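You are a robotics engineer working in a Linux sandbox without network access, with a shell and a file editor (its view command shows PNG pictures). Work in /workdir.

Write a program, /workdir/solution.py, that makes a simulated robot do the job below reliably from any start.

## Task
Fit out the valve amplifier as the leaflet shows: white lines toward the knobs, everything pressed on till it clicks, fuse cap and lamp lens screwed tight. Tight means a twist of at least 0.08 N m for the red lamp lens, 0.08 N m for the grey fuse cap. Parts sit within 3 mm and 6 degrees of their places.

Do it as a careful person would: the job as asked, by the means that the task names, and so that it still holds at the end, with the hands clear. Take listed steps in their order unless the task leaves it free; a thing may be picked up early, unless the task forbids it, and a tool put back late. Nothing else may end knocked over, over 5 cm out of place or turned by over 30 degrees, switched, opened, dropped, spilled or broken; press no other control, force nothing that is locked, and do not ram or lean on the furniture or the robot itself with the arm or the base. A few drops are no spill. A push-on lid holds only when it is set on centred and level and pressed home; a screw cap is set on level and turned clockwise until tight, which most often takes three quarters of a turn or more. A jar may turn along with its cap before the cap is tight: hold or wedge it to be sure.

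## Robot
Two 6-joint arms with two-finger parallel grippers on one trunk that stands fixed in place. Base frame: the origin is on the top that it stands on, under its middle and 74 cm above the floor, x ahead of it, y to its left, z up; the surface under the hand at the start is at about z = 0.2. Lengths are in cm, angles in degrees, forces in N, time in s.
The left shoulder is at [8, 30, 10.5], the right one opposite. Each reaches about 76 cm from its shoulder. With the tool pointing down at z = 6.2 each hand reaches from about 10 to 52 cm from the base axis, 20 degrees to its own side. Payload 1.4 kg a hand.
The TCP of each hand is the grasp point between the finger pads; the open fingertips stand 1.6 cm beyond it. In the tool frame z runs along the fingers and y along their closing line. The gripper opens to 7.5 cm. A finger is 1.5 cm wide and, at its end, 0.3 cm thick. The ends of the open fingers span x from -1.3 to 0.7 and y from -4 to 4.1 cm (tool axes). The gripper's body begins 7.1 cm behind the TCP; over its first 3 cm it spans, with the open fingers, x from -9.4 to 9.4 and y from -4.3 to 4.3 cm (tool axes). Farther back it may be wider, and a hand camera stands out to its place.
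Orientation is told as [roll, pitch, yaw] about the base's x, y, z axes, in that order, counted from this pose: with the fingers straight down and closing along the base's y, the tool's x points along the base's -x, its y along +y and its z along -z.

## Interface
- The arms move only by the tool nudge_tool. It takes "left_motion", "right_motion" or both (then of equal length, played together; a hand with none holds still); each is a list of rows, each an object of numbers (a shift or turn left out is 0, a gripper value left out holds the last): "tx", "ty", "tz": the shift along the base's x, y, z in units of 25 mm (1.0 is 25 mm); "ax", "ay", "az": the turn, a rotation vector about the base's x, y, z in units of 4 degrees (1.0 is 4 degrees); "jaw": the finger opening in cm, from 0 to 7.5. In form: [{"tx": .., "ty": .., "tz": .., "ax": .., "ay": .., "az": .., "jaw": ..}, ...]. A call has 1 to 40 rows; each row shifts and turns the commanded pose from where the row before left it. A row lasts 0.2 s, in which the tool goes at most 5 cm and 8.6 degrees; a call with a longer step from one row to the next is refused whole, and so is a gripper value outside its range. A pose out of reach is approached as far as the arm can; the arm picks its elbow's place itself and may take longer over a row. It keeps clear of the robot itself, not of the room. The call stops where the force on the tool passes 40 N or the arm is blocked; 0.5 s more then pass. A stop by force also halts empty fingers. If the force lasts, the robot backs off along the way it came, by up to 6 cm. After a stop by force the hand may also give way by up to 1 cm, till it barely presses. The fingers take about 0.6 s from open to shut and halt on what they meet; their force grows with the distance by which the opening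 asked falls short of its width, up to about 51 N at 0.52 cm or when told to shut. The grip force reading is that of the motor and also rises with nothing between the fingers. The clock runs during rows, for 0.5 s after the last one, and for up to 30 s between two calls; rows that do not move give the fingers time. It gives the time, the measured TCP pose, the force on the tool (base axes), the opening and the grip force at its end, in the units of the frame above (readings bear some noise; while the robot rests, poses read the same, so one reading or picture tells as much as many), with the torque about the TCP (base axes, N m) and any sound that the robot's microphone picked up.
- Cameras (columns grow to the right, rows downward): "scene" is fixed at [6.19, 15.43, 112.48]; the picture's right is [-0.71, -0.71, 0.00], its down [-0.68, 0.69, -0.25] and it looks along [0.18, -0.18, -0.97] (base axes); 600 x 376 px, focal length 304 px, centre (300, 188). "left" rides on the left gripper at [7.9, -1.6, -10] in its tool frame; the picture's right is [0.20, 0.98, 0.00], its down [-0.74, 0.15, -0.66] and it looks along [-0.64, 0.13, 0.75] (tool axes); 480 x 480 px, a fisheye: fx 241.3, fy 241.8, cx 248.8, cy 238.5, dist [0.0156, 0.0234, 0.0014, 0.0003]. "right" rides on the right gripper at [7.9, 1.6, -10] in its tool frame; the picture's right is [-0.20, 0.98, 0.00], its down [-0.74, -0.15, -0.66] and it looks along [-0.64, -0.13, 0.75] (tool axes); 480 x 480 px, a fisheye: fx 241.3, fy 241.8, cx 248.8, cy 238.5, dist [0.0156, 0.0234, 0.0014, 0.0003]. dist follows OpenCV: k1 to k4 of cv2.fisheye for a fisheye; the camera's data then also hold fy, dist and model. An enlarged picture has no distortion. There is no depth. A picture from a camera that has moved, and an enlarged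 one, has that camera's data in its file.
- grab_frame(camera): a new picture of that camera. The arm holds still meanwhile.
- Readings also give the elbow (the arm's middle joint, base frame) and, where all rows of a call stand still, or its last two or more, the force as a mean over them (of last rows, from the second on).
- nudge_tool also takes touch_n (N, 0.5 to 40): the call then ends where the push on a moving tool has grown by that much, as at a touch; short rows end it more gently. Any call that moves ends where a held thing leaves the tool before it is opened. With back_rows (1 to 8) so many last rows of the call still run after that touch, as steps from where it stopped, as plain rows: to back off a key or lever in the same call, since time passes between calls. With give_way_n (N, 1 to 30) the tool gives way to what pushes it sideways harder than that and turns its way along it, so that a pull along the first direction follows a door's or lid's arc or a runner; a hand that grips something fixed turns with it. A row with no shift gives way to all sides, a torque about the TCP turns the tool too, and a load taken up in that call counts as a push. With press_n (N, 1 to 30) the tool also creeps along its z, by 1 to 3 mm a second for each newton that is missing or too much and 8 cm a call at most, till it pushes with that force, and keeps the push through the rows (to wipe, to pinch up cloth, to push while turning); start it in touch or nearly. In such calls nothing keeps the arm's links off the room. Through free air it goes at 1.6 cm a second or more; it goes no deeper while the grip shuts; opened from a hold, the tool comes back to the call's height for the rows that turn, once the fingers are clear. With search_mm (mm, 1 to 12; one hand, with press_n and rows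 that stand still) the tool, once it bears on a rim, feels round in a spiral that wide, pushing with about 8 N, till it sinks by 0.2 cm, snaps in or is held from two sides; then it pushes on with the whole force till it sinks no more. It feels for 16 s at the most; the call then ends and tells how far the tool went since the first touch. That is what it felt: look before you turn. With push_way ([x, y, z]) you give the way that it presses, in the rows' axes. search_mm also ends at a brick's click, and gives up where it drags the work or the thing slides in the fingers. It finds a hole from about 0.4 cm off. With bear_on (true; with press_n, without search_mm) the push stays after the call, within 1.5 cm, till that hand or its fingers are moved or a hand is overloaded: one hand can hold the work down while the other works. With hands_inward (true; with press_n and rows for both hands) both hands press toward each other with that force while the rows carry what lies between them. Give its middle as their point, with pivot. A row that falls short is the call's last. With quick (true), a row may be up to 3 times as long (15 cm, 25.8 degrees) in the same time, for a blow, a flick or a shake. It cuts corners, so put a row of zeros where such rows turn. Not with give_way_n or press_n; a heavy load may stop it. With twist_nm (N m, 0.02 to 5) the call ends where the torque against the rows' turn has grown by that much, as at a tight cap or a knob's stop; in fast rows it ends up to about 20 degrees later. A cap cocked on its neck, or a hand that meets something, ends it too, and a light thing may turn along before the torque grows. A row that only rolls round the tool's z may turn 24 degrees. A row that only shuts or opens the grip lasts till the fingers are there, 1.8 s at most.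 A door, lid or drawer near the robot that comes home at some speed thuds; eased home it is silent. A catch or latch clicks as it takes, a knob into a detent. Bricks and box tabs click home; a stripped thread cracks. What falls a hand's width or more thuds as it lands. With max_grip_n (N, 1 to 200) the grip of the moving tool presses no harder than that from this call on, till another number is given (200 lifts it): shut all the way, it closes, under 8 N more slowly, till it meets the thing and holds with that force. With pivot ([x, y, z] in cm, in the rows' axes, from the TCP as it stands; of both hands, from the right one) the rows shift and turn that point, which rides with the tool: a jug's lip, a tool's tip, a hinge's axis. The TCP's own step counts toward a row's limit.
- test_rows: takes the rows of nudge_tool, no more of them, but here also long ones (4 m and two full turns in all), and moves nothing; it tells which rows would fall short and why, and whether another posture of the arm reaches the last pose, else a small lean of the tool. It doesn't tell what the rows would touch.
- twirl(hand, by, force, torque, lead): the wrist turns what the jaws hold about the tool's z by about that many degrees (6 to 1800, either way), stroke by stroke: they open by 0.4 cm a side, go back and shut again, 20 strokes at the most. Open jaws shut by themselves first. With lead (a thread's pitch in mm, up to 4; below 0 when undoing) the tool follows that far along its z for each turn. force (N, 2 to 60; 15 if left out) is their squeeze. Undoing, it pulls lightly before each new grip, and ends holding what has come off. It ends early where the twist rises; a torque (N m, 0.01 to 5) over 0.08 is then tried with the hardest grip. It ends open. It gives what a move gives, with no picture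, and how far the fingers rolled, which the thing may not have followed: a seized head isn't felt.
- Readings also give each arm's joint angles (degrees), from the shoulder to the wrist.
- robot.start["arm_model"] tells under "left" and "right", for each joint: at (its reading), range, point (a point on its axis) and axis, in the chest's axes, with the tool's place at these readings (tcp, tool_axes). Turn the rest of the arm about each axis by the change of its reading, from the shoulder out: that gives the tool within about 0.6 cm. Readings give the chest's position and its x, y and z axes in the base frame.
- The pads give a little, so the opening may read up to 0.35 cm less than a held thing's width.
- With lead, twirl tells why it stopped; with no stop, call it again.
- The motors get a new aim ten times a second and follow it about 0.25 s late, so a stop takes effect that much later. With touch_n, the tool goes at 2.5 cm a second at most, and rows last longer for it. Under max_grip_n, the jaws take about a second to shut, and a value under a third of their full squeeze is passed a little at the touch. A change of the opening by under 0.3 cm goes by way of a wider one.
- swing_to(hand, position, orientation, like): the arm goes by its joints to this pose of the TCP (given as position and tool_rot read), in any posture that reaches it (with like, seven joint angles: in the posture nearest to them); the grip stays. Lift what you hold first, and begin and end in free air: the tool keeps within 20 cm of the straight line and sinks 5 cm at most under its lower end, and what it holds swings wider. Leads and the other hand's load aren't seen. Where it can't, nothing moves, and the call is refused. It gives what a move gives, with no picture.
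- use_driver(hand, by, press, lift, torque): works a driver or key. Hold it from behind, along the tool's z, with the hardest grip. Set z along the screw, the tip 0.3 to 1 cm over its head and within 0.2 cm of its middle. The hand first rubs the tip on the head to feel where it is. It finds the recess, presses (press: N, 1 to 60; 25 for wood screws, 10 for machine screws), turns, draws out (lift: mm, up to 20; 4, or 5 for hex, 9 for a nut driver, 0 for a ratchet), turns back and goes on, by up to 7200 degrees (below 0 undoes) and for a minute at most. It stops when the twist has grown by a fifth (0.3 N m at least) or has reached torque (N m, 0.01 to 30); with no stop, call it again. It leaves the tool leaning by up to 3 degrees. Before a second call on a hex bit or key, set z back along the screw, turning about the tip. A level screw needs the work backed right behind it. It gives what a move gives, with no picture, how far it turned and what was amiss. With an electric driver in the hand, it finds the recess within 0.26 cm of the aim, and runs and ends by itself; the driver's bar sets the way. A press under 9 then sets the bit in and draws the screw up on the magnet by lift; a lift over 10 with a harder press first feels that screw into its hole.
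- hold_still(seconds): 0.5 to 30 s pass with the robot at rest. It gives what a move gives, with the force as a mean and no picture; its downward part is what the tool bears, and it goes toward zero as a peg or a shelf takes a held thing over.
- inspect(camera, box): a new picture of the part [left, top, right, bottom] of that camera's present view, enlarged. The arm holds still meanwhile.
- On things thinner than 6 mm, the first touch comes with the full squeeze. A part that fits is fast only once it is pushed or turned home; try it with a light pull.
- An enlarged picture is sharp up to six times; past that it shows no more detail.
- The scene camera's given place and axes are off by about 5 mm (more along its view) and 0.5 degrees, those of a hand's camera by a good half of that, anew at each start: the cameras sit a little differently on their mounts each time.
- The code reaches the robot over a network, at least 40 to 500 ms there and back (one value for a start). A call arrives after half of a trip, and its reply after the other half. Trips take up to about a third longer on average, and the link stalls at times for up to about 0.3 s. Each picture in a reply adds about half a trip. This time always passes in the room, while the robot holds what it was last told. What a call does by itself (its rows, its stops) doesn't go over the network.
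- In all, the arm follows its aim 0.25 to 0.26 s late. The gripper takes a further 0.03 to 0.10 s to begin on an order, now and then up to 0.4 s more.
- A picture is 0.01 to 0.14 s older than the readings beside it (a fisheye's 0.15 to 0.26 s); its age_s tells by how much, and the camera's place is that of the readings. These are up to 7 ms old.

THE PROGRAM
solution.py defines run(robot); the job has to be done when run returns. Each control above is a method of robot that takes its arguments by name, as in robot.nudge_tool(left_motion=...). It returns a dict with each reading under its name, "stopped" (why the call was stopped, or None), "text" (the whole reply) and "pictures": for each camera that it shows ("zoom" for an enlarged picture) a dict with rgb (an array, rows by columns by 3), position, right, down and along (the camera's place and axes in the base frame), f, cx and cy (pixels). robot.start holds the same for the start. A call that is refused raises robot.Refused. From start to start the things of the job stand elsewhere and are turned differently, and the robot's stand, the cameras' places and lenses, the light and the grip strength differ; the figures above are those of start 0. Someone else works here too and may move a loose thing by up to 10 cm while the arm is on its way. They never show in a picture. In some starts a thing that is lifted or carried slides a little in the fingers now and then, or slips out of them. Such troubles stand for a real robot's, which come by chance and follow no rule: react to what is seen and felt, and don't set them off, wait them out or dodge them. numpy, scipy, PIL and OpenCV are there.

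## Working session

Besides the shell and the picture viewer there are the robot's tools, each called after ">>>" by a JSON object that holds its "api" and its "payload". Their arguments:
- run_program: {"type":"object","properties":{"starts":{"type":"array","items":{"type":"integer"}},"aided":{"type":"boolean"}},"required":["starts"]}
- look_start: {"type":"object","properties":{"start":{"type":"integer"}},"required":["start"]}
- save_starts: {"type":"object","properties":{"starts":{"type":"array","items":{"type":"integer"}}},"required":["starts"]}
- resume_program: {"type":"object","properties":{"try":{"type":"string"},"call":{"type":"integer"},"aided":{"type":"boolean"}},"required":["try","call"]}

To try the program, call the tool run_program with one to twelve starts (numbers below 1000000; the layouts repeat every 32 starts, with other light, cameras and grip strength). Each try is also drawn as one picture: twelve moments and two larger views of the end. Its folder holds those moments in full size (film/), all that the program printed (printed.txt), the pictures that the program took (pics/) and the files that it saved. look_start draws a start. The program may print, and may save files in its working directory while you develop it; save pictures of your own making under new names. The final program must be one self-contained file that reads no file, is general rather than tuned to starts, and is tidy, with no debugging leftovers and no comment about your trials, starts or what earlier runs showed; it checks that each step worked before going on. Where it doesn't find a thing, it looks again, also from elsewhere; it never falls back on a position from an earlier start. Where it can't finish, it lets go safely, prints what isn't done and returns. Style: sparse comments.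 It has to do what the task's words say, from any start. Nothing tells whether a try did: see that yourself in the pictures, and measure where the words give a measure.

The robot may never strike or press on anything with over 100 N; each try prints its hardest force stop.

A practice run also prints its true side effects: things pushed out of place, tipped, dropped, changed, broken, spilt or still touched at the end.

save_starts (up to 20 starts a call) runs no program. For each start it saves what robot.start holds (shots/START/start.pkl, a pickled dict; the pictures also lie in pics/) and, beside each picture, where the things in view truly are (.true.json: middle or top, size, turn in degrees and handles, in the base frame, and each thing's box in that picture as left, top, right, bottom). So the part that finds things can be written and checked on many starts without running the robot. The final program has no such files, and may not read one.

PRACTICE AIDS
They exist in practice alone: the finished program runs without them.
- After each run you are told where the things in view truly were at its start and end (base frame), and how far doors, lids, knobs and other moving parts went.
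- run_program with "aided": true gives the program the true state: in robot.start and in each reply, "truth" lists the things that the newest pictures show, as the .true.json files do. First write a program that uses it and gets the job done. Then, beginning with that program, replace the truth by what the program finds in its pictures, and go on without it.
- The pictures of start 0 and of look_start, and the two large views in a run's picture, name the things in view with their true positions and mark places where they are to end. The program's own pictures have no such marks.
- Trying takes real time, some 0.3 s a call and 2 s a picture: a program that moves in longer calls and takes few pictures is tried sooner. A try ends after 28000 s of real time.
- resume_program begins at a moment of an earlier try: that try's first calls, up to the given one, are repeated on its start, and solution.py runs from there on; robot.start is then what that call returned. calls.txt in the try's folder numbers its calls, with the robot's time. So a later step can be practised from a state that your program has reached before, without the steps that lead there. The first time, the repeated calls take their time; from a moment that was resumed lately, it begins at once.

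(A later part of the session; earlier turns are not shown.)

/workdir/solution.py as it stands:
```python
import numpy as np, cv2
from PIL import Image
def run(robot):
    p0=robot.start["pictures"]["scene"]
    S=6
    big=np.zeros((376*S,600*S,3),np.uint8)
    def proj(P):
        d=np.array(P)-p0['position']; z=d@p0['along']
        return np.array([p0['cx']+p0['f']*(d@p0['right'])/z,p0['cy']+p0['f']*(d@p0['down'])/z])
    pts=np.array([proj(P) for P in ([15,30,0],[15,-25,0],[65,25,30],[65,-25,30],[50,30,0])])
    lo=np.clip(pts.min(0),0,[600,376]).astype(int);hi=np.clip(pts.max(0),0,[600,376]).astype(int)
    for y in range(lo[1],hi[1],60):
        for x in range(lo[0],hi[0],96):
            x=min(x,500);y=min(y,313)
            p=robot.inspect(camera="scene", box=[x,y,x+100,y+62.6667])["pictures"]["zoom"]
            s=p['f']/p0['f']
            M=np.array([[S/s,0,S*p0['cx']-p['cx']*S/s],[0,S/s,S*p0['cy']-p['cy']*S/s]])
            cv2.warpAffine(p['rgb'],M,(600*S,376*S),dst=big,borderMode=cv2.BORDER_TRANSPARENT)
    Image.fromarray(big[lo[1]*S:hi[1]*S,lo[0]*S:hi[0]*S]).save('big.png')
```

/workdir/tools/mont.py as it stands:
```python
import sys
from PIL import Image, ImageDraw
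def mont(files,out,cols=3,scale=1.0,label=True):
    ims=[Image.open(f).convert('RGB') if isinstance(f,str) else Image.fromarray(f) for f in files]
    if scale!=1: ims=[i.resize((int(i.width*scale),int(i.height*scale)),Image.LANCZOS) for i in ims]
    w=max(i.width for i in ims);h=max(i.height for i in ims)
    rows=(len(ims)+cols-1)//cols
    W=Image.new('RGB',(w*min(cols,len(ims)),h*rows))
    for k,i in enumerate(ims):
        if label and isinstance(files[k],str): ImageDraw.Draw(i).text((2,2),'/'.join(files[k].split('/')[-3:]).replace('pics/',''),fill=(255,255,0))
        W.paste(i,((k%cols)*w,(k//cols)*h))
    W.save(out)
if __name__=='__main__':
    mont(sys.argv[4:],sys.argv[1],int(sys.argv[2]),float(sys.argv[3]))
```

```bash
cd /workdir; mkdir -p src exp; cat > src/kin.py <<'EOF'
import math
import numpy as np
import cv2
from scipy.spatial.transform import Rotation

UP = np.array([0.0, 0.0, 1.0])
TOOL_DOWN = np.diag([-1.0, 1.0, -1.0])
SIDE = {"left": 1.0, "right": -1.0}
UPPER, FORE, WRIST, HAND, ELBOW_KINK = 26.40, 25.225, 7.39, 16.64, 13.76
SHOULDER_X, SHOULDER_Y, SHOULDER_Z, SHOULDER_OUT = 6.0, 30.0, 10.5, 2.0


def unit(v):
    v = np.asarray(v, float)
    return v / (np.linalg.norm(v, axis=-1, keepdims=True) + 1e-12)


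def rot(v):
    """Rotation matrix of a rotation vector in degrees."""
    return Rotation.from_rotvec(np.radians(v)).as_matrix()


def rotvec(R):
    return np.degrees(Rotation.from_matrix(R).as_rotvec())


def pose(R=None, p=(0, 0, 0)):
    T = np.eye(4)
    if R is not None:
        T[:3, :3] = R
    T[:3, 3] = p
    return T


def inv(T):
    return pose(T[:3, :3].T, -T[:3, :3].T @ T[:3, 3])


def apply(T, P):
    return np.asarray(P, float) @ T[:3, :3].T + T[:3, 3]


def limits(hand):
    turn = (-173, 148) if hand == "left" else (-148, 173)
    return np.array([turn, (-88, 118), (2, 175), (-88, 88), (-88, 88), (-118, 118)], float)


def from_reading(hand, j):
    s = SIDE[hand]
    return np.array([-s * j[0], j[1], j[3], j[4], s * (j[5] - 90), s * j[6]])


def to_reading(hand, q):
    s = SIDE[hand]
    return [float(v) for v in (-s * q[0], q[1], 0, q[2], q[3], 90 + s * q[4], s * q[5])]


def spin(axis, deg):
    a = np.radians(deg)
    c, s = np.cos(a), np.sin(a)
    R = np.zeros(np.shape(a) + (3, 3))
    i, j = (axis + 1) % 3, (axis + 2) % 3
    R[..., axis, axis] = 1
    R[..., i, i] = R[..., j, j] = c
    R[..., j, i], R[..., i, j] = s, -s
    return R


def chain(hand, q):
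    """Tool pose and the shoulder, elbow, wrist and hand joints for joint angles (..., 6)."""
    q = np.asarray(q, float)
    A = spin(2, q[..., 0])
    shoulder = np.array([SHOULDER_X, SIDE[hand] * SHOULDER_Y, SHOULDER_Z]) + SHOULDER_OUT * A[..., 0]
    elbow = shoulder + UPPER * (A @ spin(1, q[..., 1]))[..., 2]
    wrist = elbow + FORE * (A @ spin(1, q[..., 1] + q[..., 2] - ELBOW_KINK))[..., 2]
    B = A @ spin(1, q[..., 1] + q[..., 2] + q[..., 3] - 180)
    knuckle = wrist - WRIST * B[..., 2]
    R = B @ spin(0, q[..., 4]) @ spin(2, q[..., 5]) @ TOOL_DOWN
    T = np.zeros(q.shape[:-1] + (4, 4))
    T[..., :3, :3], T[..., :3, 3], T[..., 3, 3] = R, knuckle + HAND * R[..., 2], 1
    return T, np.stack([shoulder, elbow, wrist, knuckle], -2)


def fk(hand, q):
    return chain(hand, q)[0]


def ik(hand, T):
    """Joint angles for tool poses (..., 4, 4) and the margin to the nearest joint limit."""
    R, p = T[..., :3, :3], T[..., :3, 3]
    k = p - HAND * R[..., 2] - np.array([SHOULDER_X, SIDE[hand] * SHOULDER_Y, SHOULDER_Z])
    a = np.degrees(np.arctan2(k[..., 1], k[..., 0]))
    M = spin(2, -a) @ R @ TOOL_DOWN
    side = np.degrees(np.arcsin(np.clip(-M[..., 1, 2], -1, 1)))
    pitch = np.arctan2(M[..., 0, 2], M[..., 2, 2])
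    roll = np.degrees(np.arctan2(M[..., 1, 0], M[..., 1, 1]))
    r = np.hypot(k[..., 0], k[..., 1]) - SHOULDER_OUT + WRIST * np.sin(pitch)
    z = k[..., 2] + WRIST * np.cos(pitch)
    c = (r * r + z * z - UPPER ** 2 - FORE ** 2) / (2 * UPPER * FORE)
    bend = np.arccos(np.clip(c, -1, 1))
    q1 = np.degrees(np.arctan2(r, z) - np.arctan2(FORE * np.sin(bend), UPPER + FORE * np.cos(bend)))
    q2 = np.degrees(bend) + ELBOW_KINK
    q = np.stack([a, q1, q2, np.degrees(pitch) + 180 - q1 - q2, side, roll], -1)
    lim = limits(hand)
    margin = np.minimum(q - lim[:, 0], lim[:, 1] - q).min(-1)
    margin = np.minimum(margin, np.where(c < 1, np.degrees(bend) - 15, -15 - 100 * (c - 1)))
    return q, margin
EOF
cat > exp/base.py <<'EOF'
import time, pickle
def read_pose(r, hand):
    return pose(Rotation.from_euler('xyz', r[hand + "_tool_rot"], degrees=True).as_matrix() @ TOOL_DOWN, r[hand + "_position"])

def rows_between(A, B, speed=3.0, turn=7.0, jaw=None):
    d = B[:3, 3] - A[:3, 3]; w = rotvec(B[:3, :3] @ A[:3, :3].T)
    n = max(1, math.ceil(np.linalg.norm(d) / speed), math.ceil(np.linalg.norm(w) / turn))
    row = dict(zip(("tx", "ty", "tz", "ax", "ay", "az"), map(float, np.r_[d / 2.5, w / 4] / n)))
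    if jaw is not None: row['jaw'] = jaw
    return [dict(row) for _ in range(n)]

def tool(p, az=0, tilt=0, roll=0):
    return pose(spin(2, az) @ spin(1, -tilt) @ spin(2, roll) @ TOOL_DOWN, p)
EOF
cat > exp/e1.py <<'EOF'
def run(robot):
    import os
    print(os.getcwd(), os.cpu_count())
    log=[]
    r=robot.start
    cmd={h:read_pose(r,h) for h in SIDE}
    def go(h,T,**kw):
        t=time.time()
        rows=rows_between(cmd[h],T,**kw)
        r=robot.nudge_tool(**{h+'_motion':rows})
        cmd[h]=T
        M=read_pose(r,h); F=fk(h,from_reading(h,r[h+'_joint angles']))
        print(h,'dt %.1f'%(time.time()-t),len(rows),'margin %.0f'%ik(h,T)[1],'err',np.round(M[:3,3]-T[:3,3],2),np.round(rotvec(M[:3,:3]@T[:3,:3].T),1),'fk',np.round(F[:3,3]-M[:3,3],2),np.round(rotvec(F[:3,:3]@M[:3,:3].T),1),r[h+'_ft_force'],r['stopped'],list(r['pictures']))
        return r
    r=go('left',tool([36,29,20],0,20)); print(r['text'])
    r=go('right',tool([36,-29,20],0,20))
    for h in SIDE:
        s=SIDE[h]; yc=-2.5
        for (p,az,tilt,roll) in [([35,yc+10*s,20],-30*s,25,0),([38,yc+5*s,20],-30*s,30,0),([38,yc+5*s,16],-30*s,30,0),([38,yc+5*s,16],0,30,0),([38,yc+5*s,16],20*s,30,0),([38,yc+5*s,16],-60*s,30,0),([38,yc+5*s,16],-60*s,30,60*s),([35,yc+5*s,12],0,0,0),([35,yc+5*s,12],-60*s,0,0),([35,yc-5*s,16],-45*s,30,0),([35,yc-12*s,16],-45*s,40,0),([28,yc+10*s,18],-45*s,20,0),([25,yc+15*s,14],-20*s,10,0),([30,yc+15*s,28],-30*s,35,0)]:
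            r=go(h,tool(p,az,tilt,roll))
            t=time.time()
            g=robot.grab_frame(camera=h); t1=time.time()
            z=robot.inspect(camera=h,box=[90,0,400,300])
            print('pic %.1f %.1f'%(t1-t,time.time()-t1))
            r2=robot.hold_still(seconds=0.5)
            log.append((h,cmd[h],{k:v for k,v in r.items() if k!='pictures'},g,z,r2))
        go(h,tool([33,30*s,20],0,20))
    print(g['text'],z['text'],r2['text'])
    pickle.dump(log,open('log.pkl','wb'))
EOF
cat src/kin.py exp/base.py exp/e1.py > solution.py; python3 - <<'EOF'
from solution import *
for s in (0,5,6):
  d=pickle.load(open(f'shots/{s}/start.pkl','rb'))
  for h in SIDE:
    q=from_reading(h,d[h+'_joint angles']);T=fk(h,q);M=read_pose(d,h)
    print(np.round(T[:3,3]-M[:3,3],2),np.round(rotvec(T[:3,:3]@M[:3,:3].T),2),np.round(ik(h,T)[0]-q,3))
EOF
```

```text
[4.41 0.01 0.01] [-0.    0.01 -0.1 ] [-0. -0.  0.  0.  0.  0.]
[ 4.39 -0.05 -0.05] [-0.01  0.02  0.  ] [ 0. -0.  0. -0.  0. -0.]
[ 4.38  0.04 -0.11] [ 0.05  0.03 -0.02] [ 0.  0.  0. -0. -0.  0.]
[ 4.37 -0.03 -0.02] [-0.01  0.02  0.  ] [ 0. -0. -0.  0.  0. -0.]
[ 4.39  0.04 -0.  ] [-0.01  0.02  0.1 ] [-0. -0.  0.  0.  0.  0.]
[ 4.37 -0.08  0.14] [0.04 0.05 0.05] [ 0. -0.  0. -0. -0.  0.]
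```

>>> {"api": "run_program", "payload": {"starts": [8,40]}}

```text
start 8: the program ran to its end; ended at 89 s after 116 calls; force stops 0; side effects: none; picture: runs/005_start8/film.png
truly, at the start (base frame, cm): white cartridge fuse middle [25.4, 20.5, 1.8], turned 90.0 degrees; blue can capacitor middle [12.7, 11.2, 4.5], turned 15.0 degrees; blue can capacitor middle [31.8, 20.5, 5.0], turned -72.0 degrees; small red valve middle [53.2, 22.1, 3.9], turned 167.0 degrees; small red valve middle [35.2, 34.2, 4.1], turned -101.0 degrees; screening can middle [21.8, -31.7, 4.4], turned 157.0 degrees; screening can middle [59.6, -30.3, 4.3], turned -30.0 degrees; big brown valve middle [44.6, 26.9, 6.4], turned -78.0 degrees; big brown valve middle [43.2, 34.5, 2.5], turned 165.0 degrees; tall black valve middle [28.1, 38.1, 1.8], turned -7.0 degrees; grey fuse cap middle [18.5, -10.5, 1.2], turned 7.0 degrees; red lamp lens middle [18.8, -20.9, 1.0], turned -13.0 degrees; big cream knob middle [29.1, -22.5, 1.2], turned 124.0 degrees; small black knob middle [39.7, -30.6, 1.2], turned 111.0 degrees; small black knob middle [11.2, -12.3, 1.0], turned -180.0 degrees; clamp bridge middle [39.1, 44.5, 0.6], turned -94.0 degrees
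truly, at the end (base frame, cm): white cartridge fuse middle [25.4, 20.5, 1.8], turned 90.0 degrees; blue can capacitor middle [12.7, 11.2, 4.5], turned 15.0 degrees; blue can capacitor middle [31.8, 20.5, 5.0], turned -72.0 degrees; small red valve middle [53.2, 22.1, 3.9], turned 167.0 degrees; small red valve middle [35.2, 34.2, 4.1], turned -101.0 degrees; screening can middle [21.8, -31.7, 4.4], turned 157.0 degrees; screening can middle [59.6, -30.3, 4.3], turned -30.0 degrees; big brown valve middle [44.6, 26.9, 6.4], turned -78.0 degrees; big brown valve middle [43.2, 34.5, 2.5], turned 165.0 degrees; tall black valve middle [28.1, 38.1, 1.8], turned -7.0 degrees; grey fuse cap middle [18.5, -10.5, 1.2], turned 7.0 degrees; red lamp lens middle [18.8, -20.9, 1.0], turned -13.0 degrees; big cream knob middle [29.1, -22.5, 1.2], turned 124.0 degrees; small black knob middle [39.7, -30.6, 1.2], turned 111.0 degrees; small black knob middle [11.2, -12.3, 1.0], turned -180.0 degrees; yellow gear middle [24.8, 38.2, 0.9], turned 90.0 degrees
5 2.07] [ 0. -0. -0.] [2.6, 1.0, 2.5] None []
pic 1.4 1.3
right dt 1.7 5 margin 33 err [0.   0.1  0.07] [ 1.1 -0.5  2.2] fk [3.81 0.08 2.22] [-0.1 -0.   0. ] [-3.2, -4.8, -2.9] None []
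pic 1.5 1.2
right dt 1.0 3 margin 22 err [0.05 0.08 0.07] [ 1.4 -0.2  2.1] fk [ 3.64 -1.25  2.19] [ 0.   0.  -0.1] [-2.3, -3.7, -2.4] None []
pic 1.5 1.3
right dt 2.6 12 margin 38 err [ 0.07 -0.01 -0.63] [-0.6 -0.2 -2.3] fk [2.03 3.23 2.2 ] [-0. -0.  0.] [-2.1, -0.7, -2.5] None []
pic 1.4 1.3
right dt 2.0 9 margin 38 err [ 0.41 -0.03  0.89] [-0.6 -3.2  1.8] fk [ 4.19 -0.05  1.33] [-0.   0.1  0.1] [1.2, 1.0, 2.0] None []
pic 1.9 1.4
right dt 1.5 5 margin 10 err [0.19 0.29 0.16] [ 2.7 -0.8  0.9] fk [4.39 0.06 0.04] [-0.1 -0.   0. ] [-4.6, -3.2, -2.8] None []
pic 1.5 1.2
right dt 2.4 9 margin 10 err [0.07 0.28 0.29] [ 1.9 -0.2 -2.5] fk [2.39 3.7  0.14] [-0.  -0.1  0. ] [0.3, -0.2, 1.4] None []
pic 1.9 1.2
right dt 1.2 5 margin 41 err [-0.52 -0.48 -0.83] [-2.1  2.7  2. ] fk [2.67 2.9  2.  ] [ 0.1 -0.1  0. ] [4.3, 3.7, 2.4] None []
pic 1.5 1.4
right dt 1.2 3 margin 55 err [-0.41 -0.84  0.3 ] [-0.9  1.3  1.6] fk [2.35 2.52 2.71] [0.1 0.  0. ] [-0.2, -1.4, 0.1] None []
pic 1.8 1.2
right dt 2.2 8 margin 21 err [0.72 0.75 0.28] [ 0.6 -1.7 -1.2] fk [2.97 2.82 1.63] [-0. -0. -0.] [1.9, 2.7, 2.5] None []
pic 1.6 1.2
right dt 1.1 4 margin 17 err [ 0.41  0.73 -0.13] [1.2 0.  2.6] fk [4.01 1.64 0.78] [-0.   0.  -0.1] [2.8, 1.9, 0.9] None []
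pic 1.8 1.1
right dt 1.5 5 margin 16 err [ 0.51  0.1  -0.77] [-0.6  0.  -1.4] fk [3.16 1.75 2.47] [0. 0. 0.] [-0.9, 1.2, -2.2] None []
pic 1.4 1.2
right dt 1.5 6 margin 16 err [0.01 0.2  0.71] [ 0.3 -1.   1.5] fk [4.11 0.11 1.57] [-0. -0. -0.] [1.1, 0.7, 1.1] None []
taken 0.90 times; it has an f, cx and cy of its own clock: 86.7
left_position: [33.04, 30.43, 20.21]
left_tool_rot: [-13.6, -16.7, 42.4]
left_ft_force: [-1.0, -0.1, 0.4]
left_mean force: [-0.36, -0.69, 0.37]
left_moment: [0.0, 0.0, 0.06]
left_finger_gap: 7.48
left_grip_force: 0.1
left_joint angles: [-7.1, -9.9, 0.0, 96.8, 71.8, 88.2, 33.6]
left_elbow: [3.77, 29.38, 36.39]
right_position: [30.37, -17.46, 27.19]
right_tool_rot: [-0.8, -34.4, 29.6]
right_ft_force: [-0.7, 1.0, -3.3]
right_mean force: [-0.77, 0.48, -3.49]
right_moment: [0.0, -0.08, -0.06]
right_finger_gap: 7.51
right_grip_force: 0.0
right_joint angles: [27.2, -13.1, 0.0, 85.1, 73.6, 89.4, -2.0]
right_elbow: [2.51, -31.88, 36.17]
chest position: [0.01, -0.01, 10.51]
chest axes: [[1.0, 0.0, 0.0], [0.0, 1.0, 0.0], [0.0, 0.0, 1.0]]

start 40: the program ran to its end; ended at 123 s after 116 calls; force stops 0; side effects: none; picture: runs/005_start40/film.png
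truly, at the start (base frame, cm): white cartridge fuse middle [25.4, 20.5, 1.8], turned 90.0 degrees; blue can capacitor middle [12.7, 11.2, 4.5], turned 15.0 degrees; blue can capacitor middle [31.8, 20.5, 5.0], turned -72.0 degrees; small red valve middle [53.2, 22.1, 3.9], turned 167.0 degrees; small red valve middle [35.2, 34.2, 4.1], turned -101.0 degrees; screening can middle [21.8, -31.7, 4.4], turned 157.0 degrees; screening can middle [59.6, -30.3, 4.3], turned -30.0 degrees; big brown valve middle [44.6, 26.9, 6.4], turned -78.0 degrees; big brown valve middle [43.2, 34.5, 2.5], turned 165.0 degrees; tall black valve middle [28.1, 38.1, 1.8], turned -7.0 degrees; grey fuse cap middle [18.5, -10.5, 1.2], turned 7.0 degrees; red lamp lens middle [18.8, -20.9, 1.0], turned -13.0 degrees; big cream knob middle [29.1, -22.5, 1.2], turned 124.0 degrees; small black knob middle [39.7, -30.6, 1.2], turned 111.0 degrees; small black knob middle [11.2, -12.3, 1.0], turned -180.0 degrees; clamp bridge middle [39.1, 44.5, 0.6], turned -94.0 degrees
truly, at the end (base frame, cm): white cartridge fuse middle [25.4, 20.5, 1.8], turned 90.0 degrees; blue can capacitor middle [12.7, 11.2, 4.5], turned 15.0 degrees; blue can capacitor middle [31.8, 20.5, 5.0], turned -72.0 degrees; small red valve middle [53.2, 22.1, 3.9], turned 167.0 degrees; small red valve middle [35.2, 34.2, 4.1], turned -101.0 degrees; screening can middle [21.8, -31.7, 4.4], turned 157.0 degrees; screening can middle [59.6, -30.3, 4.3], turned -30.0 degrees; big brown valve middle [44.6, 26.9, 6.4], turned -78.0 degrees; big brown valve middle [43.2, 34.5, 2.5], turned 165.0 degrees; tall black valve middle [28.1, 38.1, 1.8], turned -7.0 degrees; grey fuse cap middle [18.5, -10.5, 1.2], turned 7.0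 degrees; red lamp lens middle [18.8, -20.9, 1.0], turned -13.0 degrees; big cream knob middle [29.1, -22.5, 1.2], turned 124.0 degrees; small black knob middle [39.7, -30.6, 1.2], turned 111.0 degrees; small black knob middle [11.2, -12.3, 1.0], turned -180.0 degrees; yellow gear middle [24.8, 38.2, 0.9], turned 90.0 degrees
.   0.1] [1.5, 1.8, 0.9] None []
pic 1.6 1.7
right dt 1.9 5 margin 33 err [-0.05  0.09  0.1 ] [ 1.3 -0.4  2.3] fk [3.82 0.07 2.18] [-0.   0.1 -0. ] [-2.5, -3.4, -3.3] None []
pic 1.6 1.5
right dt 1.5 3 margin 22 err [-0.09  0.01  0.14] [ 1.2 -0.   1.1] fk [ 3.62 -1.27  2.19] [ 0. -0.  0.] [-3.6, -3.4, -2.7] None []
pic 2.1 1.5
right dt 2.7 12 margin 38 err [ 0.12 -0.02 -0.28] [-0.4 -0.5 -2.2] fk [2.04 3.23 2.19] [ 0.   0.  -0.1] [-3.0, -0.3, -3.0] None []
pic 2.0 1.6
right dt 2.3 9 margin 38 err [0.4  0.   0.67] [-0.9 -3.   1.8] fk [ 4.19 -0.07  1.31] [ 0.1 -0.   0. ] [0.9, 0.8, 1.7] None []
pic 1.7 1.8
right dt 1.5 5 margin 10 err [0.3  0.41 0.1 ] [ 2.8 -0.9  1.1] fk [4.36 0.12 0.02] [-0.1  0.1  0. ] [-4.2, -4.1, -2.6] None []
pic 1.5 1.5
right dt 2.6 9 margin 10 err [0.08 0.44 0.31] [ 1.7 -0.3 -2.4] fk [2.39 3.69 0.14] [ 0.1 -0.  -0.1] [0.3, -0.4, -0.2] None []
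pic 1.8 1.5
right dt 1.5 5 margin 41 err [-0.44 -0.34 -0.94] [-2.1  2.7  2. ] fk [2.71 2.85 1.95] [-0.   0.  -0.1] [3.8, 4.4, 2.0] None []
pic 2.0 1.5
right dt 1.2 3 margin 55 err [-0.72 -0.69  0.27] [-1.   1.4  1.7] fk [2.35 2.51 2.73] [0.  0.1 0.1] [-1.4, -2.0, -1.1] None []
pic 1.5 1.7
right dt 2.7 8 margin 21 err [0.87 0.71 0.25] [ 0.5 -2.1 -1.2] fk [2.95 2.85 1.6 ] [-0.  0. -0.] [1.9, 1.6, 1.9] None []
pic 1.7 1.5
right dt 1.3 4 margin 17 err [ 0.46  0.89 -0.04] [ 1.2 -0.1  2.5] fk [4.03 1.61 0.76] [-0.  0.  0.] [2.3, 2.8, 1.4] None []
pic 1.7 1.4
right dt 1.7 5 margin 16 err [ 0.68  0.24 -0.65] [-0.3 -0.1 -1.3] fk [3.15 1.73 2.51] [-0.  -0.  -0.1] [-0.4, 1.1, -2.4] None []
pic 1.6 1.5
right dt 2.3 6 margin 16 err [0.   0.38 0.73] [ 0.2 -0.9  1.5] fk [4.11 0.15 1.58] [ 0.  -0.   0.1] [0.2, 1.6, 1.3] None []
taken 0.90 times; it has an f, cx and cy of its own clock: 120.5
left_position: [33.09, 30.24, 19.99]
left_tool_rot: [-13.6, -16.5, 42.5]
left_ft_force: [0.7, 0.2, -0.6]
left_mean force: [-0.38, -0.41, 0.4]
left_moment: [0.05, 0.0, 0.03]
left_finger_gap: 7.51
left_grip_force: 0.0
left_joint angles: [-6.8, -9.9, 0.0, 97.3, 71.4, 88.3, 34.1]
left_elbow: [3.41, 29.72, 36.65]
right_position: [30.53, -17.35, 27.31]
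right_tool_rot: [-0.3, -34.6, 29.5]
right_ft_force: [-0.5, 0.6, -1.5]
right_mean force: [-0.05, 1.53, -1.54]
right_moment: [0.0, -0.06, -0.09]
right_finger_gap: 7.51
right_grip_force: 0.0
right_joint angles: [26.9, -12.8, 0.0, 84.6, 73.6, 88.9, -2.1]
right_elbow: [2.63, -31.51, 36.44]
chest position: [-0.0, 0.01, 10.51]
chest axes: [[1.0, 0.0, 0.0], [0.0, 1.0, 0.0], [0.0, 0.0, 1.0]]
```

```bash
cd /workdir; ls runs; cat runs/*5_start8/printed.txt
```

```text
003_start0
004_start3
004_start8
005_start40
005_start8
/workdir/runs/005_start8 2
left dt 1.3 4 margin 18 err [-0.35 -0.15  0.24] [-0.8  1.4 -0.6] fk [ 4.16 -0.06  1.41] [-0.1  0.  -0. ] [2.1, 1.5, 3.3] None []
clock: 1.4
left_position: [35.65, 28.85, 20.24]
left_tool_rot: [-0.9, -18.6, -0.3]
left_ft_force: [2.1, 1.5, 3.3]
left_moment: [-0.06, 0.04, -0.05]
left_finger_gap: 7.48
left_grip_force: 0.1
left_joint angles: [1.8, 0.2, 0.0, 86.2, 75.0, 89.5, 1.4]
left_elbow: [8.19, 29.95, 36.96]
right_position: [40.02, -29.31, 12.24]
right_tool_rot: [1.3, 0.2, 1.0]
right_ft_force: [-0.4, 0.5, -0.1]
right_moment: [-0.01, -0.01, -0.01]
right_finger_gap: 7.51
right_grip_force: 0.0
right_joint angles: [0.6, 25.6, 0.0, 73.8, 80.9, 88.7, -0.4]
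right_elbow: [19.46, -30.09, 34.3]
left joints allow a turn about the tool's z of: [120.0, -120.0]
chest position: [0.01, -0.01, 10.51]
chest axes: [[1.0, 0.0, 0.0], [0.0, 1.0, 0.0], [0.0, 0.0, 1.0]]
right dt 1.0 3 margin 18 err [-0.53  0.26  0.24] [0.9 1.3 1.1] fk [4.16 0.03 1.38] [-0.   0.  -0.1] [1.9, -1.2, 2.4] None []
left dt 1.5 8 margin 25 err [-1.02  0.64 -0.17] [ 0.   1.7 -0.8] fk [ 3.49 -2.09  1.74] [-0.  0.  0.] [-2.3, 2.9, -2.3] None []
pic 2.1 1.5
left dt 1.3 2 margin 32 err [-0.89  0.95 -0.3 ] [ 0.6  1.7 -1.3] fk [ 3.32 -1.99  2.09] [-0. -0. -0.] [-3.0, 3.5, -3.3] None []
pic 1.7 1.3
left dt 0.9 2 margin 41 err [-0.42  0.59 -0.06] [ 1.   1.9 -1. ] fk [ 3.3  -2.03  2.05] [-0.  0. -0.] [1.8, -1.7, 2.5] None []
pic 1.4 1.2
left dt 1.3 5 margin 30 err [ 0.09 -0.04  0.32] [-1.6 -0.4 -2. ] fk [ 3.8  -0.07  2.19] [ 0.1  0.1 -0. ] [-1.6, 4.9, -2.7] None []
pic 1.8 1.3
left dt 1.0 3 margin 16 err [0.11 0.12 0.34] [-1.6 -0.  -0.8] fk [3.58 1.32 2.18] [ 0.  -0.   0.1] [-3.1, 4.9, -2.9] None []
pic 1.8 1.4
left dt 2.7 12 margin 39 err [-0.63  0.96 -0.73] [2.7 1.3 2.9] fk [ 2.15 -3.28  2.01] [-0. -0. -0.] [-2.3, 1.1, -1.9] None []
pic 2.0 1.3
left dt 2.0 9 margin 39 err [-0.14  0.25  0.02] [ 1.7 -1.1 -1.7] fk [4.2  0.07 1.2 ] [ 0.  -0.  -0.1] [1.8, -1.7, 1.9] None []
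pic 1.5 1.3
left dt 1.1 5 margin 6 err [ 0.37 -0.61  0.3 ] [-2.9 -1.1 -0.7] fk [ 4.42 -0.01  0.13] [ 0.  -0.1  0.1] [-4.2, 3.9, -3.9] None []
pic 1.7 1.2
left dt 1.3 9 margin 6 err [-0.11  0.07  0.34] [-2.1  0.  41.7] fk [ 4.17 -1.39  0.08] [-0.   0.  -0.1] [-4.4, 5.1, -3.0] None []
pic 1.5 1.2
left dt 1.4 5 margin 39 err [-0.73  0.73 -1.49] [-11.1  16.1  33.2] fk [ 4.18 -0.25  1.48] [0.1 0.  0.1] [4.1, -3.8, 2.1] None []
pic 2.0 1.2
left dt 1.2 3 margin 51 err [-0.84  0.95  0.67] [-18.4  18.8  29.5] fk [3.87 0.1  2.12] [0.  0.  0.1] [-1.1, 2.5, 0.6] None []
pic 1.6 1.3
left dt 1.6 8 margin 23 err [ 0.79 -0.47 -0.19] [-11.    7.8  38.5] fk [ 4.22 -0.13  1.34] [-0.  -0.1 -0.1] [2.5, -2.7, 1.5] None []
pic 1.8 1.1
left dt 1.2 4 margin 18 err [ 0.32 -0.7  -0.17] [-7.9  2.3 36.7] fk [4.15 1.36 0.59] [ 0.   0.  -0.1] [2.5, -2.2, 1.5] None []
pic 1.6 1.2
left dt 1.4 5 margin 18 err [ 0.38 -0.11 -0.72] [-20.   10.8  33.9] fk [3.76 1.15 1.96] [0. 0. 0.] [-0.7, -1.6, -3.1] None []
pic 1.8 1.3
left dt 1.9 7 margin 16 err [0.18 0.3  0.54] [-13.6  -2.3  37.9] fk [3.08 2.84 1.29] [ 0.1 -0.  -0.1] [0.3, -1.1, 2.1] None []
right dt 1.6 6 margin 25 err [-0.91 -0.74 -0.47] [ 0.   2.2 -0.5] fk [3.55 1.97 1.74] [ 0.1 -0.1  0. ] [-2.5, -1.7, -2.9] None []
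pic 1.6 1.7
right dt 0.8 2 margin 33 err [-1.01 -1.08 -0.63] [-0.4  2.3  1.3] fk [3.34 2.04 2.1 ] [ 0.1 -0.1 -0. ] [-2.0, -3.0, -2.9] None []
pic 1.4 1.2
right dt 1.0 2 margin 42 err [-0.62 -0.62 -0.3 ] [-0.6  2.2  0.8] fk [3.36 1.95 2.07] [ 0. -0. -0.] [2.6, 1.0, 2.5] None []
pic 1.4 1.3
right dt 1.7 5 margin 33 err [0.   0.1  0.07] [ 1.1 -0.5  2.2] fk [3.81 0.08 2.22] [-0.1 -0.   0. ] [-3.2, -4.8, -2.9] None []
pic 1.5 1.2
right dt 1.0 3 margin 22 err [0.05 0.08 0.07] [ 1.4 -0.2  2.1] fk [ 3.64 -1.25  2.19] [ 0.   0.  -0.1] [-2.3, -3.7, -2.4] None []
pic 1.5 1.3
right dt 2.6 12 margin 38 err [ 0.07 -0.01 -0.63] [-0.6 -0.2 -2.3] fk [2.03 3.23 2.2 ] [-0. -0.  0.] [-2.1, -0.7, -2.5] None []
pic 1.4 1.3
right dt 2.0 9 margin 38 err [ 0.41 -0.03  0.89] [-0.6 -3.2  1.8] fk [ 4.19 -0.05  1.33] [-0.   0.1  0.1] [1.2, 1.0, 2.0] None []
pic 1.9 1.4
right dt 1.5 5 margin 10 err [0.19 0.29 0.16] [ 2.7 -0.8  0.9] fk [4.39 0.06 0.04] [-0.1 -0.   0. ] [-4.6, -3.2, -2.8] None []
pic 1.5 1.2
right dt 2.4 9 margin 10 err [0.07 0.28 0.29] [ 1.9 -0.2 -2.5] fk [2.39 3.7  0.14] [-0.  -0.1  0. ] [0.3, -0.2, 1.4] None []
pic 1.9 1.2
right dt 1.2 5 margin 41 err [-0.52 -0.48 -0.83] [-2.1  2.7  2. ] fk [2.67 2.9  2.  ] [ 0.1 -0.1  0. ] [4.3, 3.7, 2.4] None []
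pic 1.5 1.4
right dt 1.2 3 margin 55 err [-0.41 -0.84  0.3 ] [-0.9  1.3  1.6] fk [2.35 2.52 2.71] [0.1 0.  0. ] [-0.2, -1.4, 0.1] None []
pic 1.8 1.2
right dt 2.2 8 margin 21 err [0.72 0.75 0.28] [ 0.6 -1.7 -1.2] fk [2.97 2.82 1.63] [-0. -0. -0.] [1.9, 2.7, 2.5] None []
pic 1.6 1.2
right dt 1.1 4 margin 17 err [ 0.41  0.73 -0.13] [1.2 0.  2.6] fk [4.01 1.64 0.78] [-0.   0.  -0.1] [2.8, 1.9, 0.9] None []
pic 1.8 1.1
right dt 1.5 5 margin 16 err [ 0.51  0.1  -0.77] [-0.6  0.  -1.4] fk [3.16 1.75 2.47] [0. 0. 0.] [-0.9, 1.2, -2.2] None []
pic 1.4 1.2
right dt 1.5 6 margin 16 err [0.01 0.2  0.71] [ 0.3 -1.   1.5] fk [4.11 0.11 1.57] [-0. -0. -0.] [1.1, 0.7, 1.1] None []
taken 0.90 times; it has an f, cx and cy of its own clock: 86.7
left_position: [33.04, 30.43, 20.21]
left_tool_rot: [-13.6, -16.7, 42.4]
left_ft_force: [-1.0, -0.1, 0.4]
left_mean force: [-0.36, -0.69, 0.37]
left_moment: [0.0, 0.0, 0.06]
left_finger_gap: 7.48
left_grip_force: 0.1
left_joint angles: [-7.1, -9.9, 0.0, 96.8, 71.8, 88.2, 33.6]
left_elbow: [3.77, 29.38, 36.39]
right_position: [30.37, -17.46, 27.19]
right_tool_rot: [-0.8, -34.4, 29.6]
right_ft_force: [-0.7, 1.0, -3.3]
right_mean force: [-0.77, 0.48, -3.49]
right_moment: [0.0, -0.08, -0.06]
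right_finger_gap: 7.51
right_grip_force: 0.0
right_joint angles: [27.2, -13.1, 0.0, 85.1, 73.6, 89.4, -2.0]
right_elbow: [2.51, -31.88, 36.17]
chest position: [0.01, -0.01, 10.51]
chest axes: [[1.0, 0.0, 0.0], [0.0, 1.0, 0.0], [0.0, 0.0, 1.0]]
```

```bash
cd /workdir; python3 - <<'EOF'
import pickle
L=pickle.load(open('runs/005_start8/log.pkl','rb'))
print(L[7][2]['left_joint angles']);print(L[8][2]['text'])
print({k:(v if k!='rgb' else v.shape) for k,v in L[0][4]['pictures']['zoom'].items()})
print({k:(v if k!='rgb' else v.shape) for k,v in L[0][3]['pictures']['left'].items()})
EOF
ls runs/005_start8/pics | head -12; cd runs/005_start8/pics; python3 /workdir/tools/mont.py /workdir/pics/a.png 4 1 $(ls *left.png | sed -n '2p;4p;9p;12p') $(ls *zoom.png | sed -n '1p;3p;8p;11p')  $(ls *right.png | sed -n '2p;4p;9p;15p')
```

```text
[39.2, 37.6, 0.0, 54.7, 85.0, 88.5, 38.6]
clock: 27.8
left_position: [34.89, 2.57, 12.34]
left_tool_rot: [-1.6, -1.3, -18.3]
left_ft_force: [-4.4, 5.1, -3.0]
left_moment: [-0.08, 0.0, 0.06]
left_finger_gap: 7.48
left_grip_force: 0.1
left_joint angles: [40.7, 38.5, 0.0, 53.2, 86.5, 89.0, 22.3]
left_elbow: [19.91, 18.3, 31.18]
left hand out of reach, approached as far as the arm can: row 4 (row 4: joint 4 at its end (1 is at the shoulder); short by 0.3 cm and 7.0 degrees)
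right_position: [35.58, -28.69, 19.99]
right_tool_rot: [0.9, -18.9, 0.7]
right_ft_force: [0.6, -1.5, 1.4]
right_moment: [0.05, 0.1, 0.05]
right_finger_gap: 7.51
right_grip_force: 0.0
right_joint angles: [2.1, -0.4, 0.0, 87.4, 74.0, 89.6, 1.3]
right_elbow: [7.94, -29.89, 37.13]
left joints allow a turn about the tool's z of: [140.0, -100.0]
chest position: [0.01, -0.01, 10.51]
chest axes: [[1.0, 0.0, 0.0], [0.0, 1.0, 0.0], [0.0, 0.0, 1.0]]
{'position': array([23.61, 12.48, 26.  ]), 'right': array([ 0.3384,  0.9363, -0.094 ]), 'down': array([ 0.4375, -0.068 ,  0.8967]), 'along': array([ 0.8331, -0.3445, -0.4326]), 'f': 217.1, 'cx': 248.1, 'cy': 393.1, 'age_s': 0.183, 'rgb': (480, 480, 3)}
{'position': array([23.59, 12.49, 25.99]), 'right': array([ 0.3386,  0.9361, -0.0948]), 'down': array([ 0.4385, -0.0679,  0.8962]), 'along': array([ 0.8325, -0.345 , -0.4335]), 'f': 241.3, 'cx': 248.8, 'cy': 238.5, 'fy': 241.8, 'dist': array([0.0156, 0.0234, 0.0014, 0.0003]), 'model': 'fisheye', 'age_s': 0.203, 'rgb': (480, 480, 3)}
000_left.json
000_left.png
000_right.json
000_right.png
000_scene.json
000_scene.png
004_left.json
004_left.png
005_zoom.json
005_zoom.png
009_left.json
009_left.png
```

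View /workdir/pics/a.png

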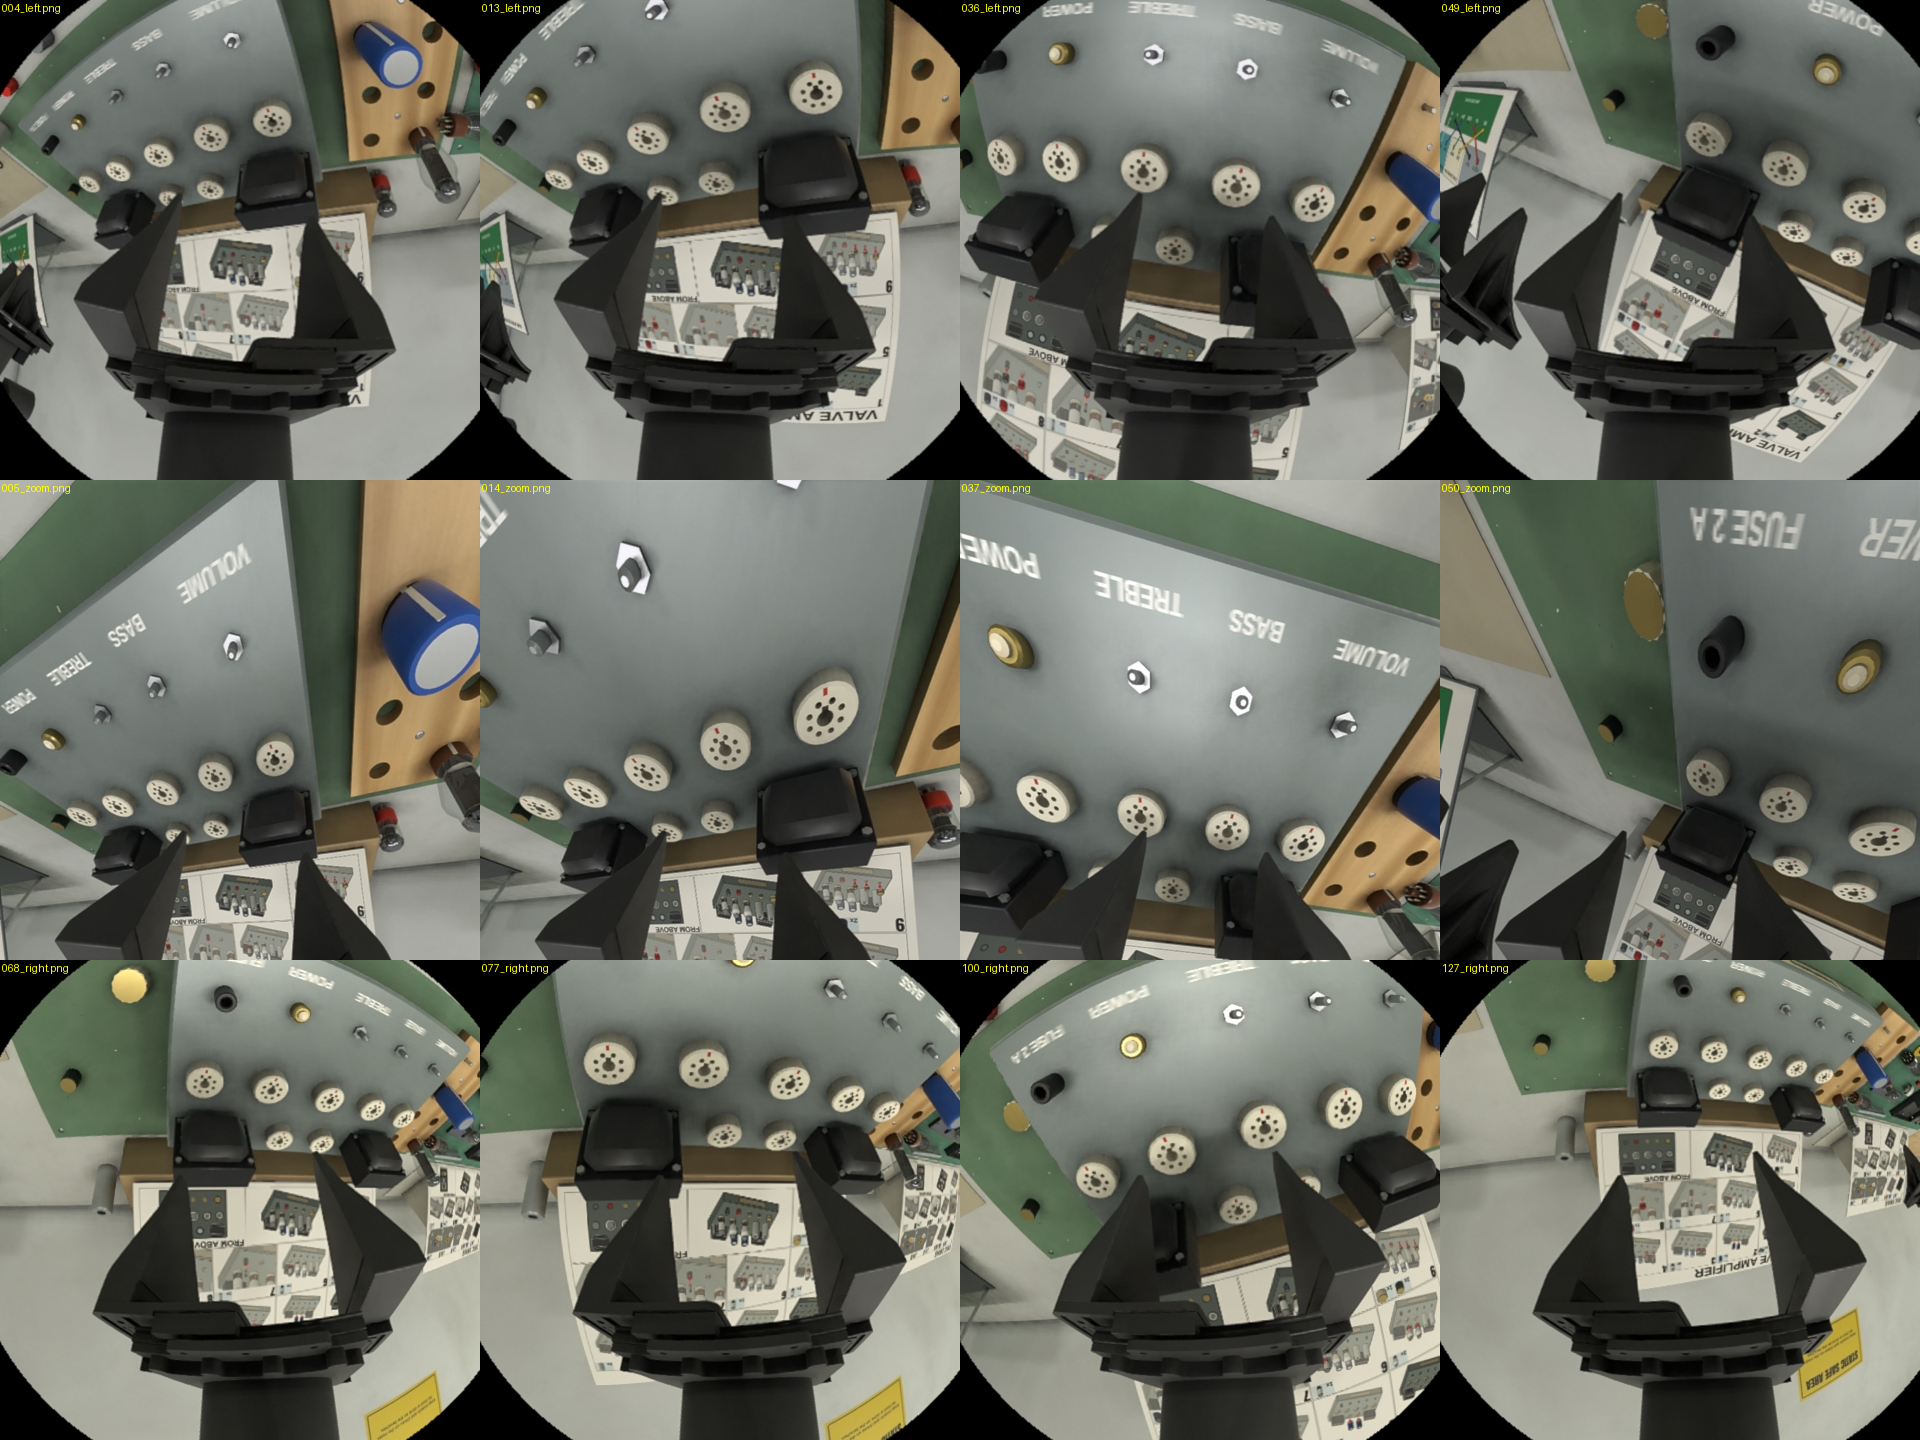

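```bash
cd /workdir; python3 - <<'EOF'
import re
s=open('src/kin.py').read()
s=s.replace("UPPER, FORE, WRIST, HAND, ELBOW_KINK = 26.40, 25.225, 7.39, 16.64, 13.76","UPPER, FORE, WRIST, ELBOW_KINK = 26.40, 25.225, 7.39, 13.76\nHAND = np.array([4.39, 0.0, 16.64])")
s=s.replace("knuckle + HAND * R[..., 2]","knuckle + R @ HAND").replace("p - HAND * R[..., 2]","p - R @ HAND")
open('src/kin.py','w').write(s)
EOF
cat src/kin.py exp/base.py > /tmp/lib0.py; python3 - <<'EOF'
import sys; sys.path.insert(0,'/tmp')
import lib0
from lib0 import *
from scipy.optimize import least_squares
L=pickle.load(open('runs/005_start8/log.pkl','rb'))+pickle.load(open('runs/005_start40/log.pkl','rb'))
def res(x):
    lib0.UPPER,lib0.FORE,lib0.WRIST,lib0.ELBOW_KINK=x[:4]; lib0.HAND=np.array(x[4:7])
    return np.concatenate([fk(l[0],from_reading(l[0],l[5][l[0]+'_joint angles']))[:3,3]-l[5][l[0]+'_position'] for l in L])
r=least_squares(res,[26.4,25.225,7.39,13.76,4.39,0,16.64]);print(r.x,r.fun.std())
# camera mount
for h in SIDE:
    M=[]
    for l in L[:28]:
        if l[0]!=h: continue
        p=l[4]['pictures']['zoom'];C=pose(np.c_[p['right'],p['down'],p['along']],p['position'])
        M.append(inv(read_pose(l[5],h))@C)
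    print(np.round(np.mean(M,0),4),np.round(np.std(M,0),4).max())
p0=pickle.load(open('shots/8/start.pkl','rb'))['pictures']['scene']
def proj(P):
    d=np.array(P)-p0['position']; z=d@p0['along']
    return np.array([p0['cx']+p0['f']*(d@p0['right'])/z,p0['cy']+p0['f']*(d@p0['down'])/z])
pts=np.array([proj(P) for P in ([15,30,0],[15,-25,0],[65,25,30],[65,-25,30],[50,30,0])])
lo=np.clip(pts.min(0),0,[600,376]).astype(int)
def bp(u,v,z):
    u=u*1962/1904/6+lo[0];v=v*1962/1904/6+lo[1]
    d=p0['along']+p0['right']*(u-p0['cx'])/p0['f']+p0['down']*(v-p0['cy'])/p0['f']
    return p0['position']+d*(z-p0['position'][2])/d[2]
for n,u,v,z in [('s',643,1104,6),('s',791,1150,6),('s',951,1197,6),('s',1118,1247,6),('s',1279,1296,6),('c',934,1019,6),('c',1081,1062,6),('k',598,1297,5),('k',754,1345,5),('k',896,1390,5),('lamp',1057,1435,5.8),('fuse',1220,1474,6.8),('corner',462,1375,4.7),('corner',1276,1632,4.7),('corner',1412,1100,4.7),
 ('r',483,909,1.6),('r',285,996,1.6),('r',429,1040,1.6),('r',225,1130,1.6),('r',163,1271,1.6),('scr',385,952,1.7),('scr',268,1222,1.7),('fuse',309,1307,3.4),('rc',62,1322,1.6),('rc',356,1415,1.6),('rc',577,865,1.6),('cap',347,1100,9.5),('cap',395,1654,8.9),('knob',1402,1563,2.2),('gfc',1019,1728,2.3),('lens',1293,1813,1.9),
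 ('tr',651,836,13.1),('tr',841,885,13.1),('tr',818,958,13.1),('tr',623,905,13.1),('tr',1219,997,13.1),('tr',1423,1053,13.1),('tr',1407,1128,13.1),('tr',1200,1072,13.1),('stand',542,805,0),('stand',1580,1102,0),('standtop',531,722,6),('standtop',1622,1030,6),('leaf',580,707,6),('leaf',1586,991,6),('leaftop',1882,255,30),('mat',2,1370,0.2),('mat',290,745,0.2)]:
    print(n,np.round(bp(u,v,z),2))
EOF
```

```text
[ 2.63849891e+01  2.52325194e+01  7.39178034e+00  1.37844548e+01
  4.39890256e+00 -1.51039048e-03  1.66331595e+01] 0.020761141546129555
[[ 2.02500e-01 -7.37300e-01 -6.44500e-01  7.82880e+00]
 [ 9.79300e-01  1.54000e-01  1.31400e-01 -1.66550e+00]
 [ 2.40000e-03 -6.57800e-01  7.53200e-01 -1.00832e+01]
 [ 0.00000e+00  0.00000e+00  0.00000e+00  1.00000e+00]] 0.0505
[[-2.0140e-01 -7.3870e-01 -6.4320e-01  7.8816e+00]
 [ 9.7950e-01 -1.5090e-01 -1.3340e-01  1.5462e+00]
 [ 1.5000e-03 -6.5700e-01  7.5390e-01 -9.9994e+00]
 [ 0.0000e+00  0.0000e+00  0.0000e+00  1.0000e+00]] 0.0654
s [35.6  10.59  6.  ]
s [35.55  4.53  6.  ]
s [35.6  -1.89  6.  ]
s [35.62 -8.51  6.  ]
s [ 35.61 -14.8    6.  ]
c [42.62  0.91  6.  ]
c [42.63 -5.09  6.  ]
k [27.89  9.76  5.  ]
k [27.92  3.51  5.  ]
k [27.89 -2.11  5.  ]
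lamp [27.83 -8.33  5.8 ]
fuse [ 27.93 -14.37   6.8 ]
corner [23.45 13.64  4.7 ]
corner [ 23.51 -17.93   4.7 ]
corner [ 45.71 -17.87   4.7 ]
r [43.68 20.69  1.6 ]
r [37.36 27.02  1.6 ]
r [37.34 20.67  1.6 ]
r [31.03 27.06  1.6 ]
r [24.66 27.04  1.6 ]
scr [40.49 23.82  1.7 ]
scr [27.84 23.86  1.7 ]
fuse [24.54 20.5   3.4 ]
rc [21.46 29.97  1.6 ]
rc [21.51 17.62  1.6 ]
rc [46.87 17.66  1.6 ]
cap [30.89 20.54  9.5 ]
cap [12.06 11.37  8.9 ]
knob [ 28.22 -22.04   2.2 ]
gfc [ 17.78 -10.07   2.3 ]
lens [ 18.01 -20.41   1.9 ]
tr [43.26 12.62 13.1 ]
tr [43.5   5.19 13.1 ]
tr [40.33  5.08 13.1 ]
tr [40.17 12.65 13.1 ]
tr [43.39 -9.4  13.1 ]
tr [ 43.51 -17.02  13.1 ]
tr [ 40.42 -17.14  13.1 ]
tr [40.25 -9.5  13.1 ]
stand [49.95 20.48  0.  ]
stand [ 50.11 -24.91   0.  ]
standtop [50.42 20.66  6.  ]
standtop [ 50.58 -24.9    6.  ]
leaf [51.73 18.98  6.  ]
leaf [ 51.82 -23.22   6.  ]
leaftop [ 68.99 -23.57  30.  ]
mat [19.24 31.9   0.2 ]
mat [49.24 31.87  0.2 ]
```

```bash
cd /workdir; cat >> exp/base.py <<'EOF'

def swing(robot,h,T):
    e=Rotation.from_matrix(T[:3,:3]@TOOL_DOWN).as_euler('xyz',degrees=True)
    return robot.swing_to(hand=h,position=[float(v) for v in T[:3,3]],orientation=[float(v) for v in e],like=to_reading(h,ik(h,T)[0]))
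def sproj(p0,P):
    d=np.array(P)-p0['position']; z=d@p0['along']
    return np.array([p0['cx']+p0['f']*(d@p0['right'])/z,p0['cy']+p0['f']*(d@p0['down'])/z]),z
def szoom(robot,p0,P,half):
    (u,v),z=sproj(p0,P); k=half*p0['f']/z
    return robot.inspect(camera='scene',box=[float(x) for x in (u-k,v-k,u+k,v+k)])['pictures']['zoom']
import builtins
def log(*a):
    with open('log.txt','a') as f: builtins.print(*a,file=f)
np.set_printoptions(precision=2,suppress=True,linewidth=200)
EOF
cat > exp/e2.py <<'EOF'
def run(robot):
    L=[]
    p0=robot.start['pictures']['scene']
    r=swing(robot,'left',tool([36,29,22],0,25)); log(r['text'])
    r=swing(robot,'right',tool([36,-29,22],0,25))
    def shot(tag):
        r=robot.hold_still(seconds=0.5)
        T=read_pose(r,'left')
        L.append((tag,r,szoom(robot,p0,apply(T,[0,0,-8]),13),robot.grab_frame(camera='right')['pictures']['right'],robot.grab_frame(camera='left')['pictures']['left']))
    swing(robot,'right',tool([30,-12,25],60,50))
    for roll in (0,90,-90):
        t=time.time()
        r=swing(robot,'left',tool([35,5,30],-45,80,roll)); log(time.time()-t,r['clock'])
        shot(roll)
        robot.nudge_tool(left_motion=[{'jaw':2.0}])
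        shot(roll)
        robot.nudge_tool(left_motion=[{'jaw':7.5}])
    pickle.dump(L,open('log.pkl','wb'))
EOF
cat src/kin.py exp/base.py exp/e2.py > solution.py
```

```text
(no output)
```

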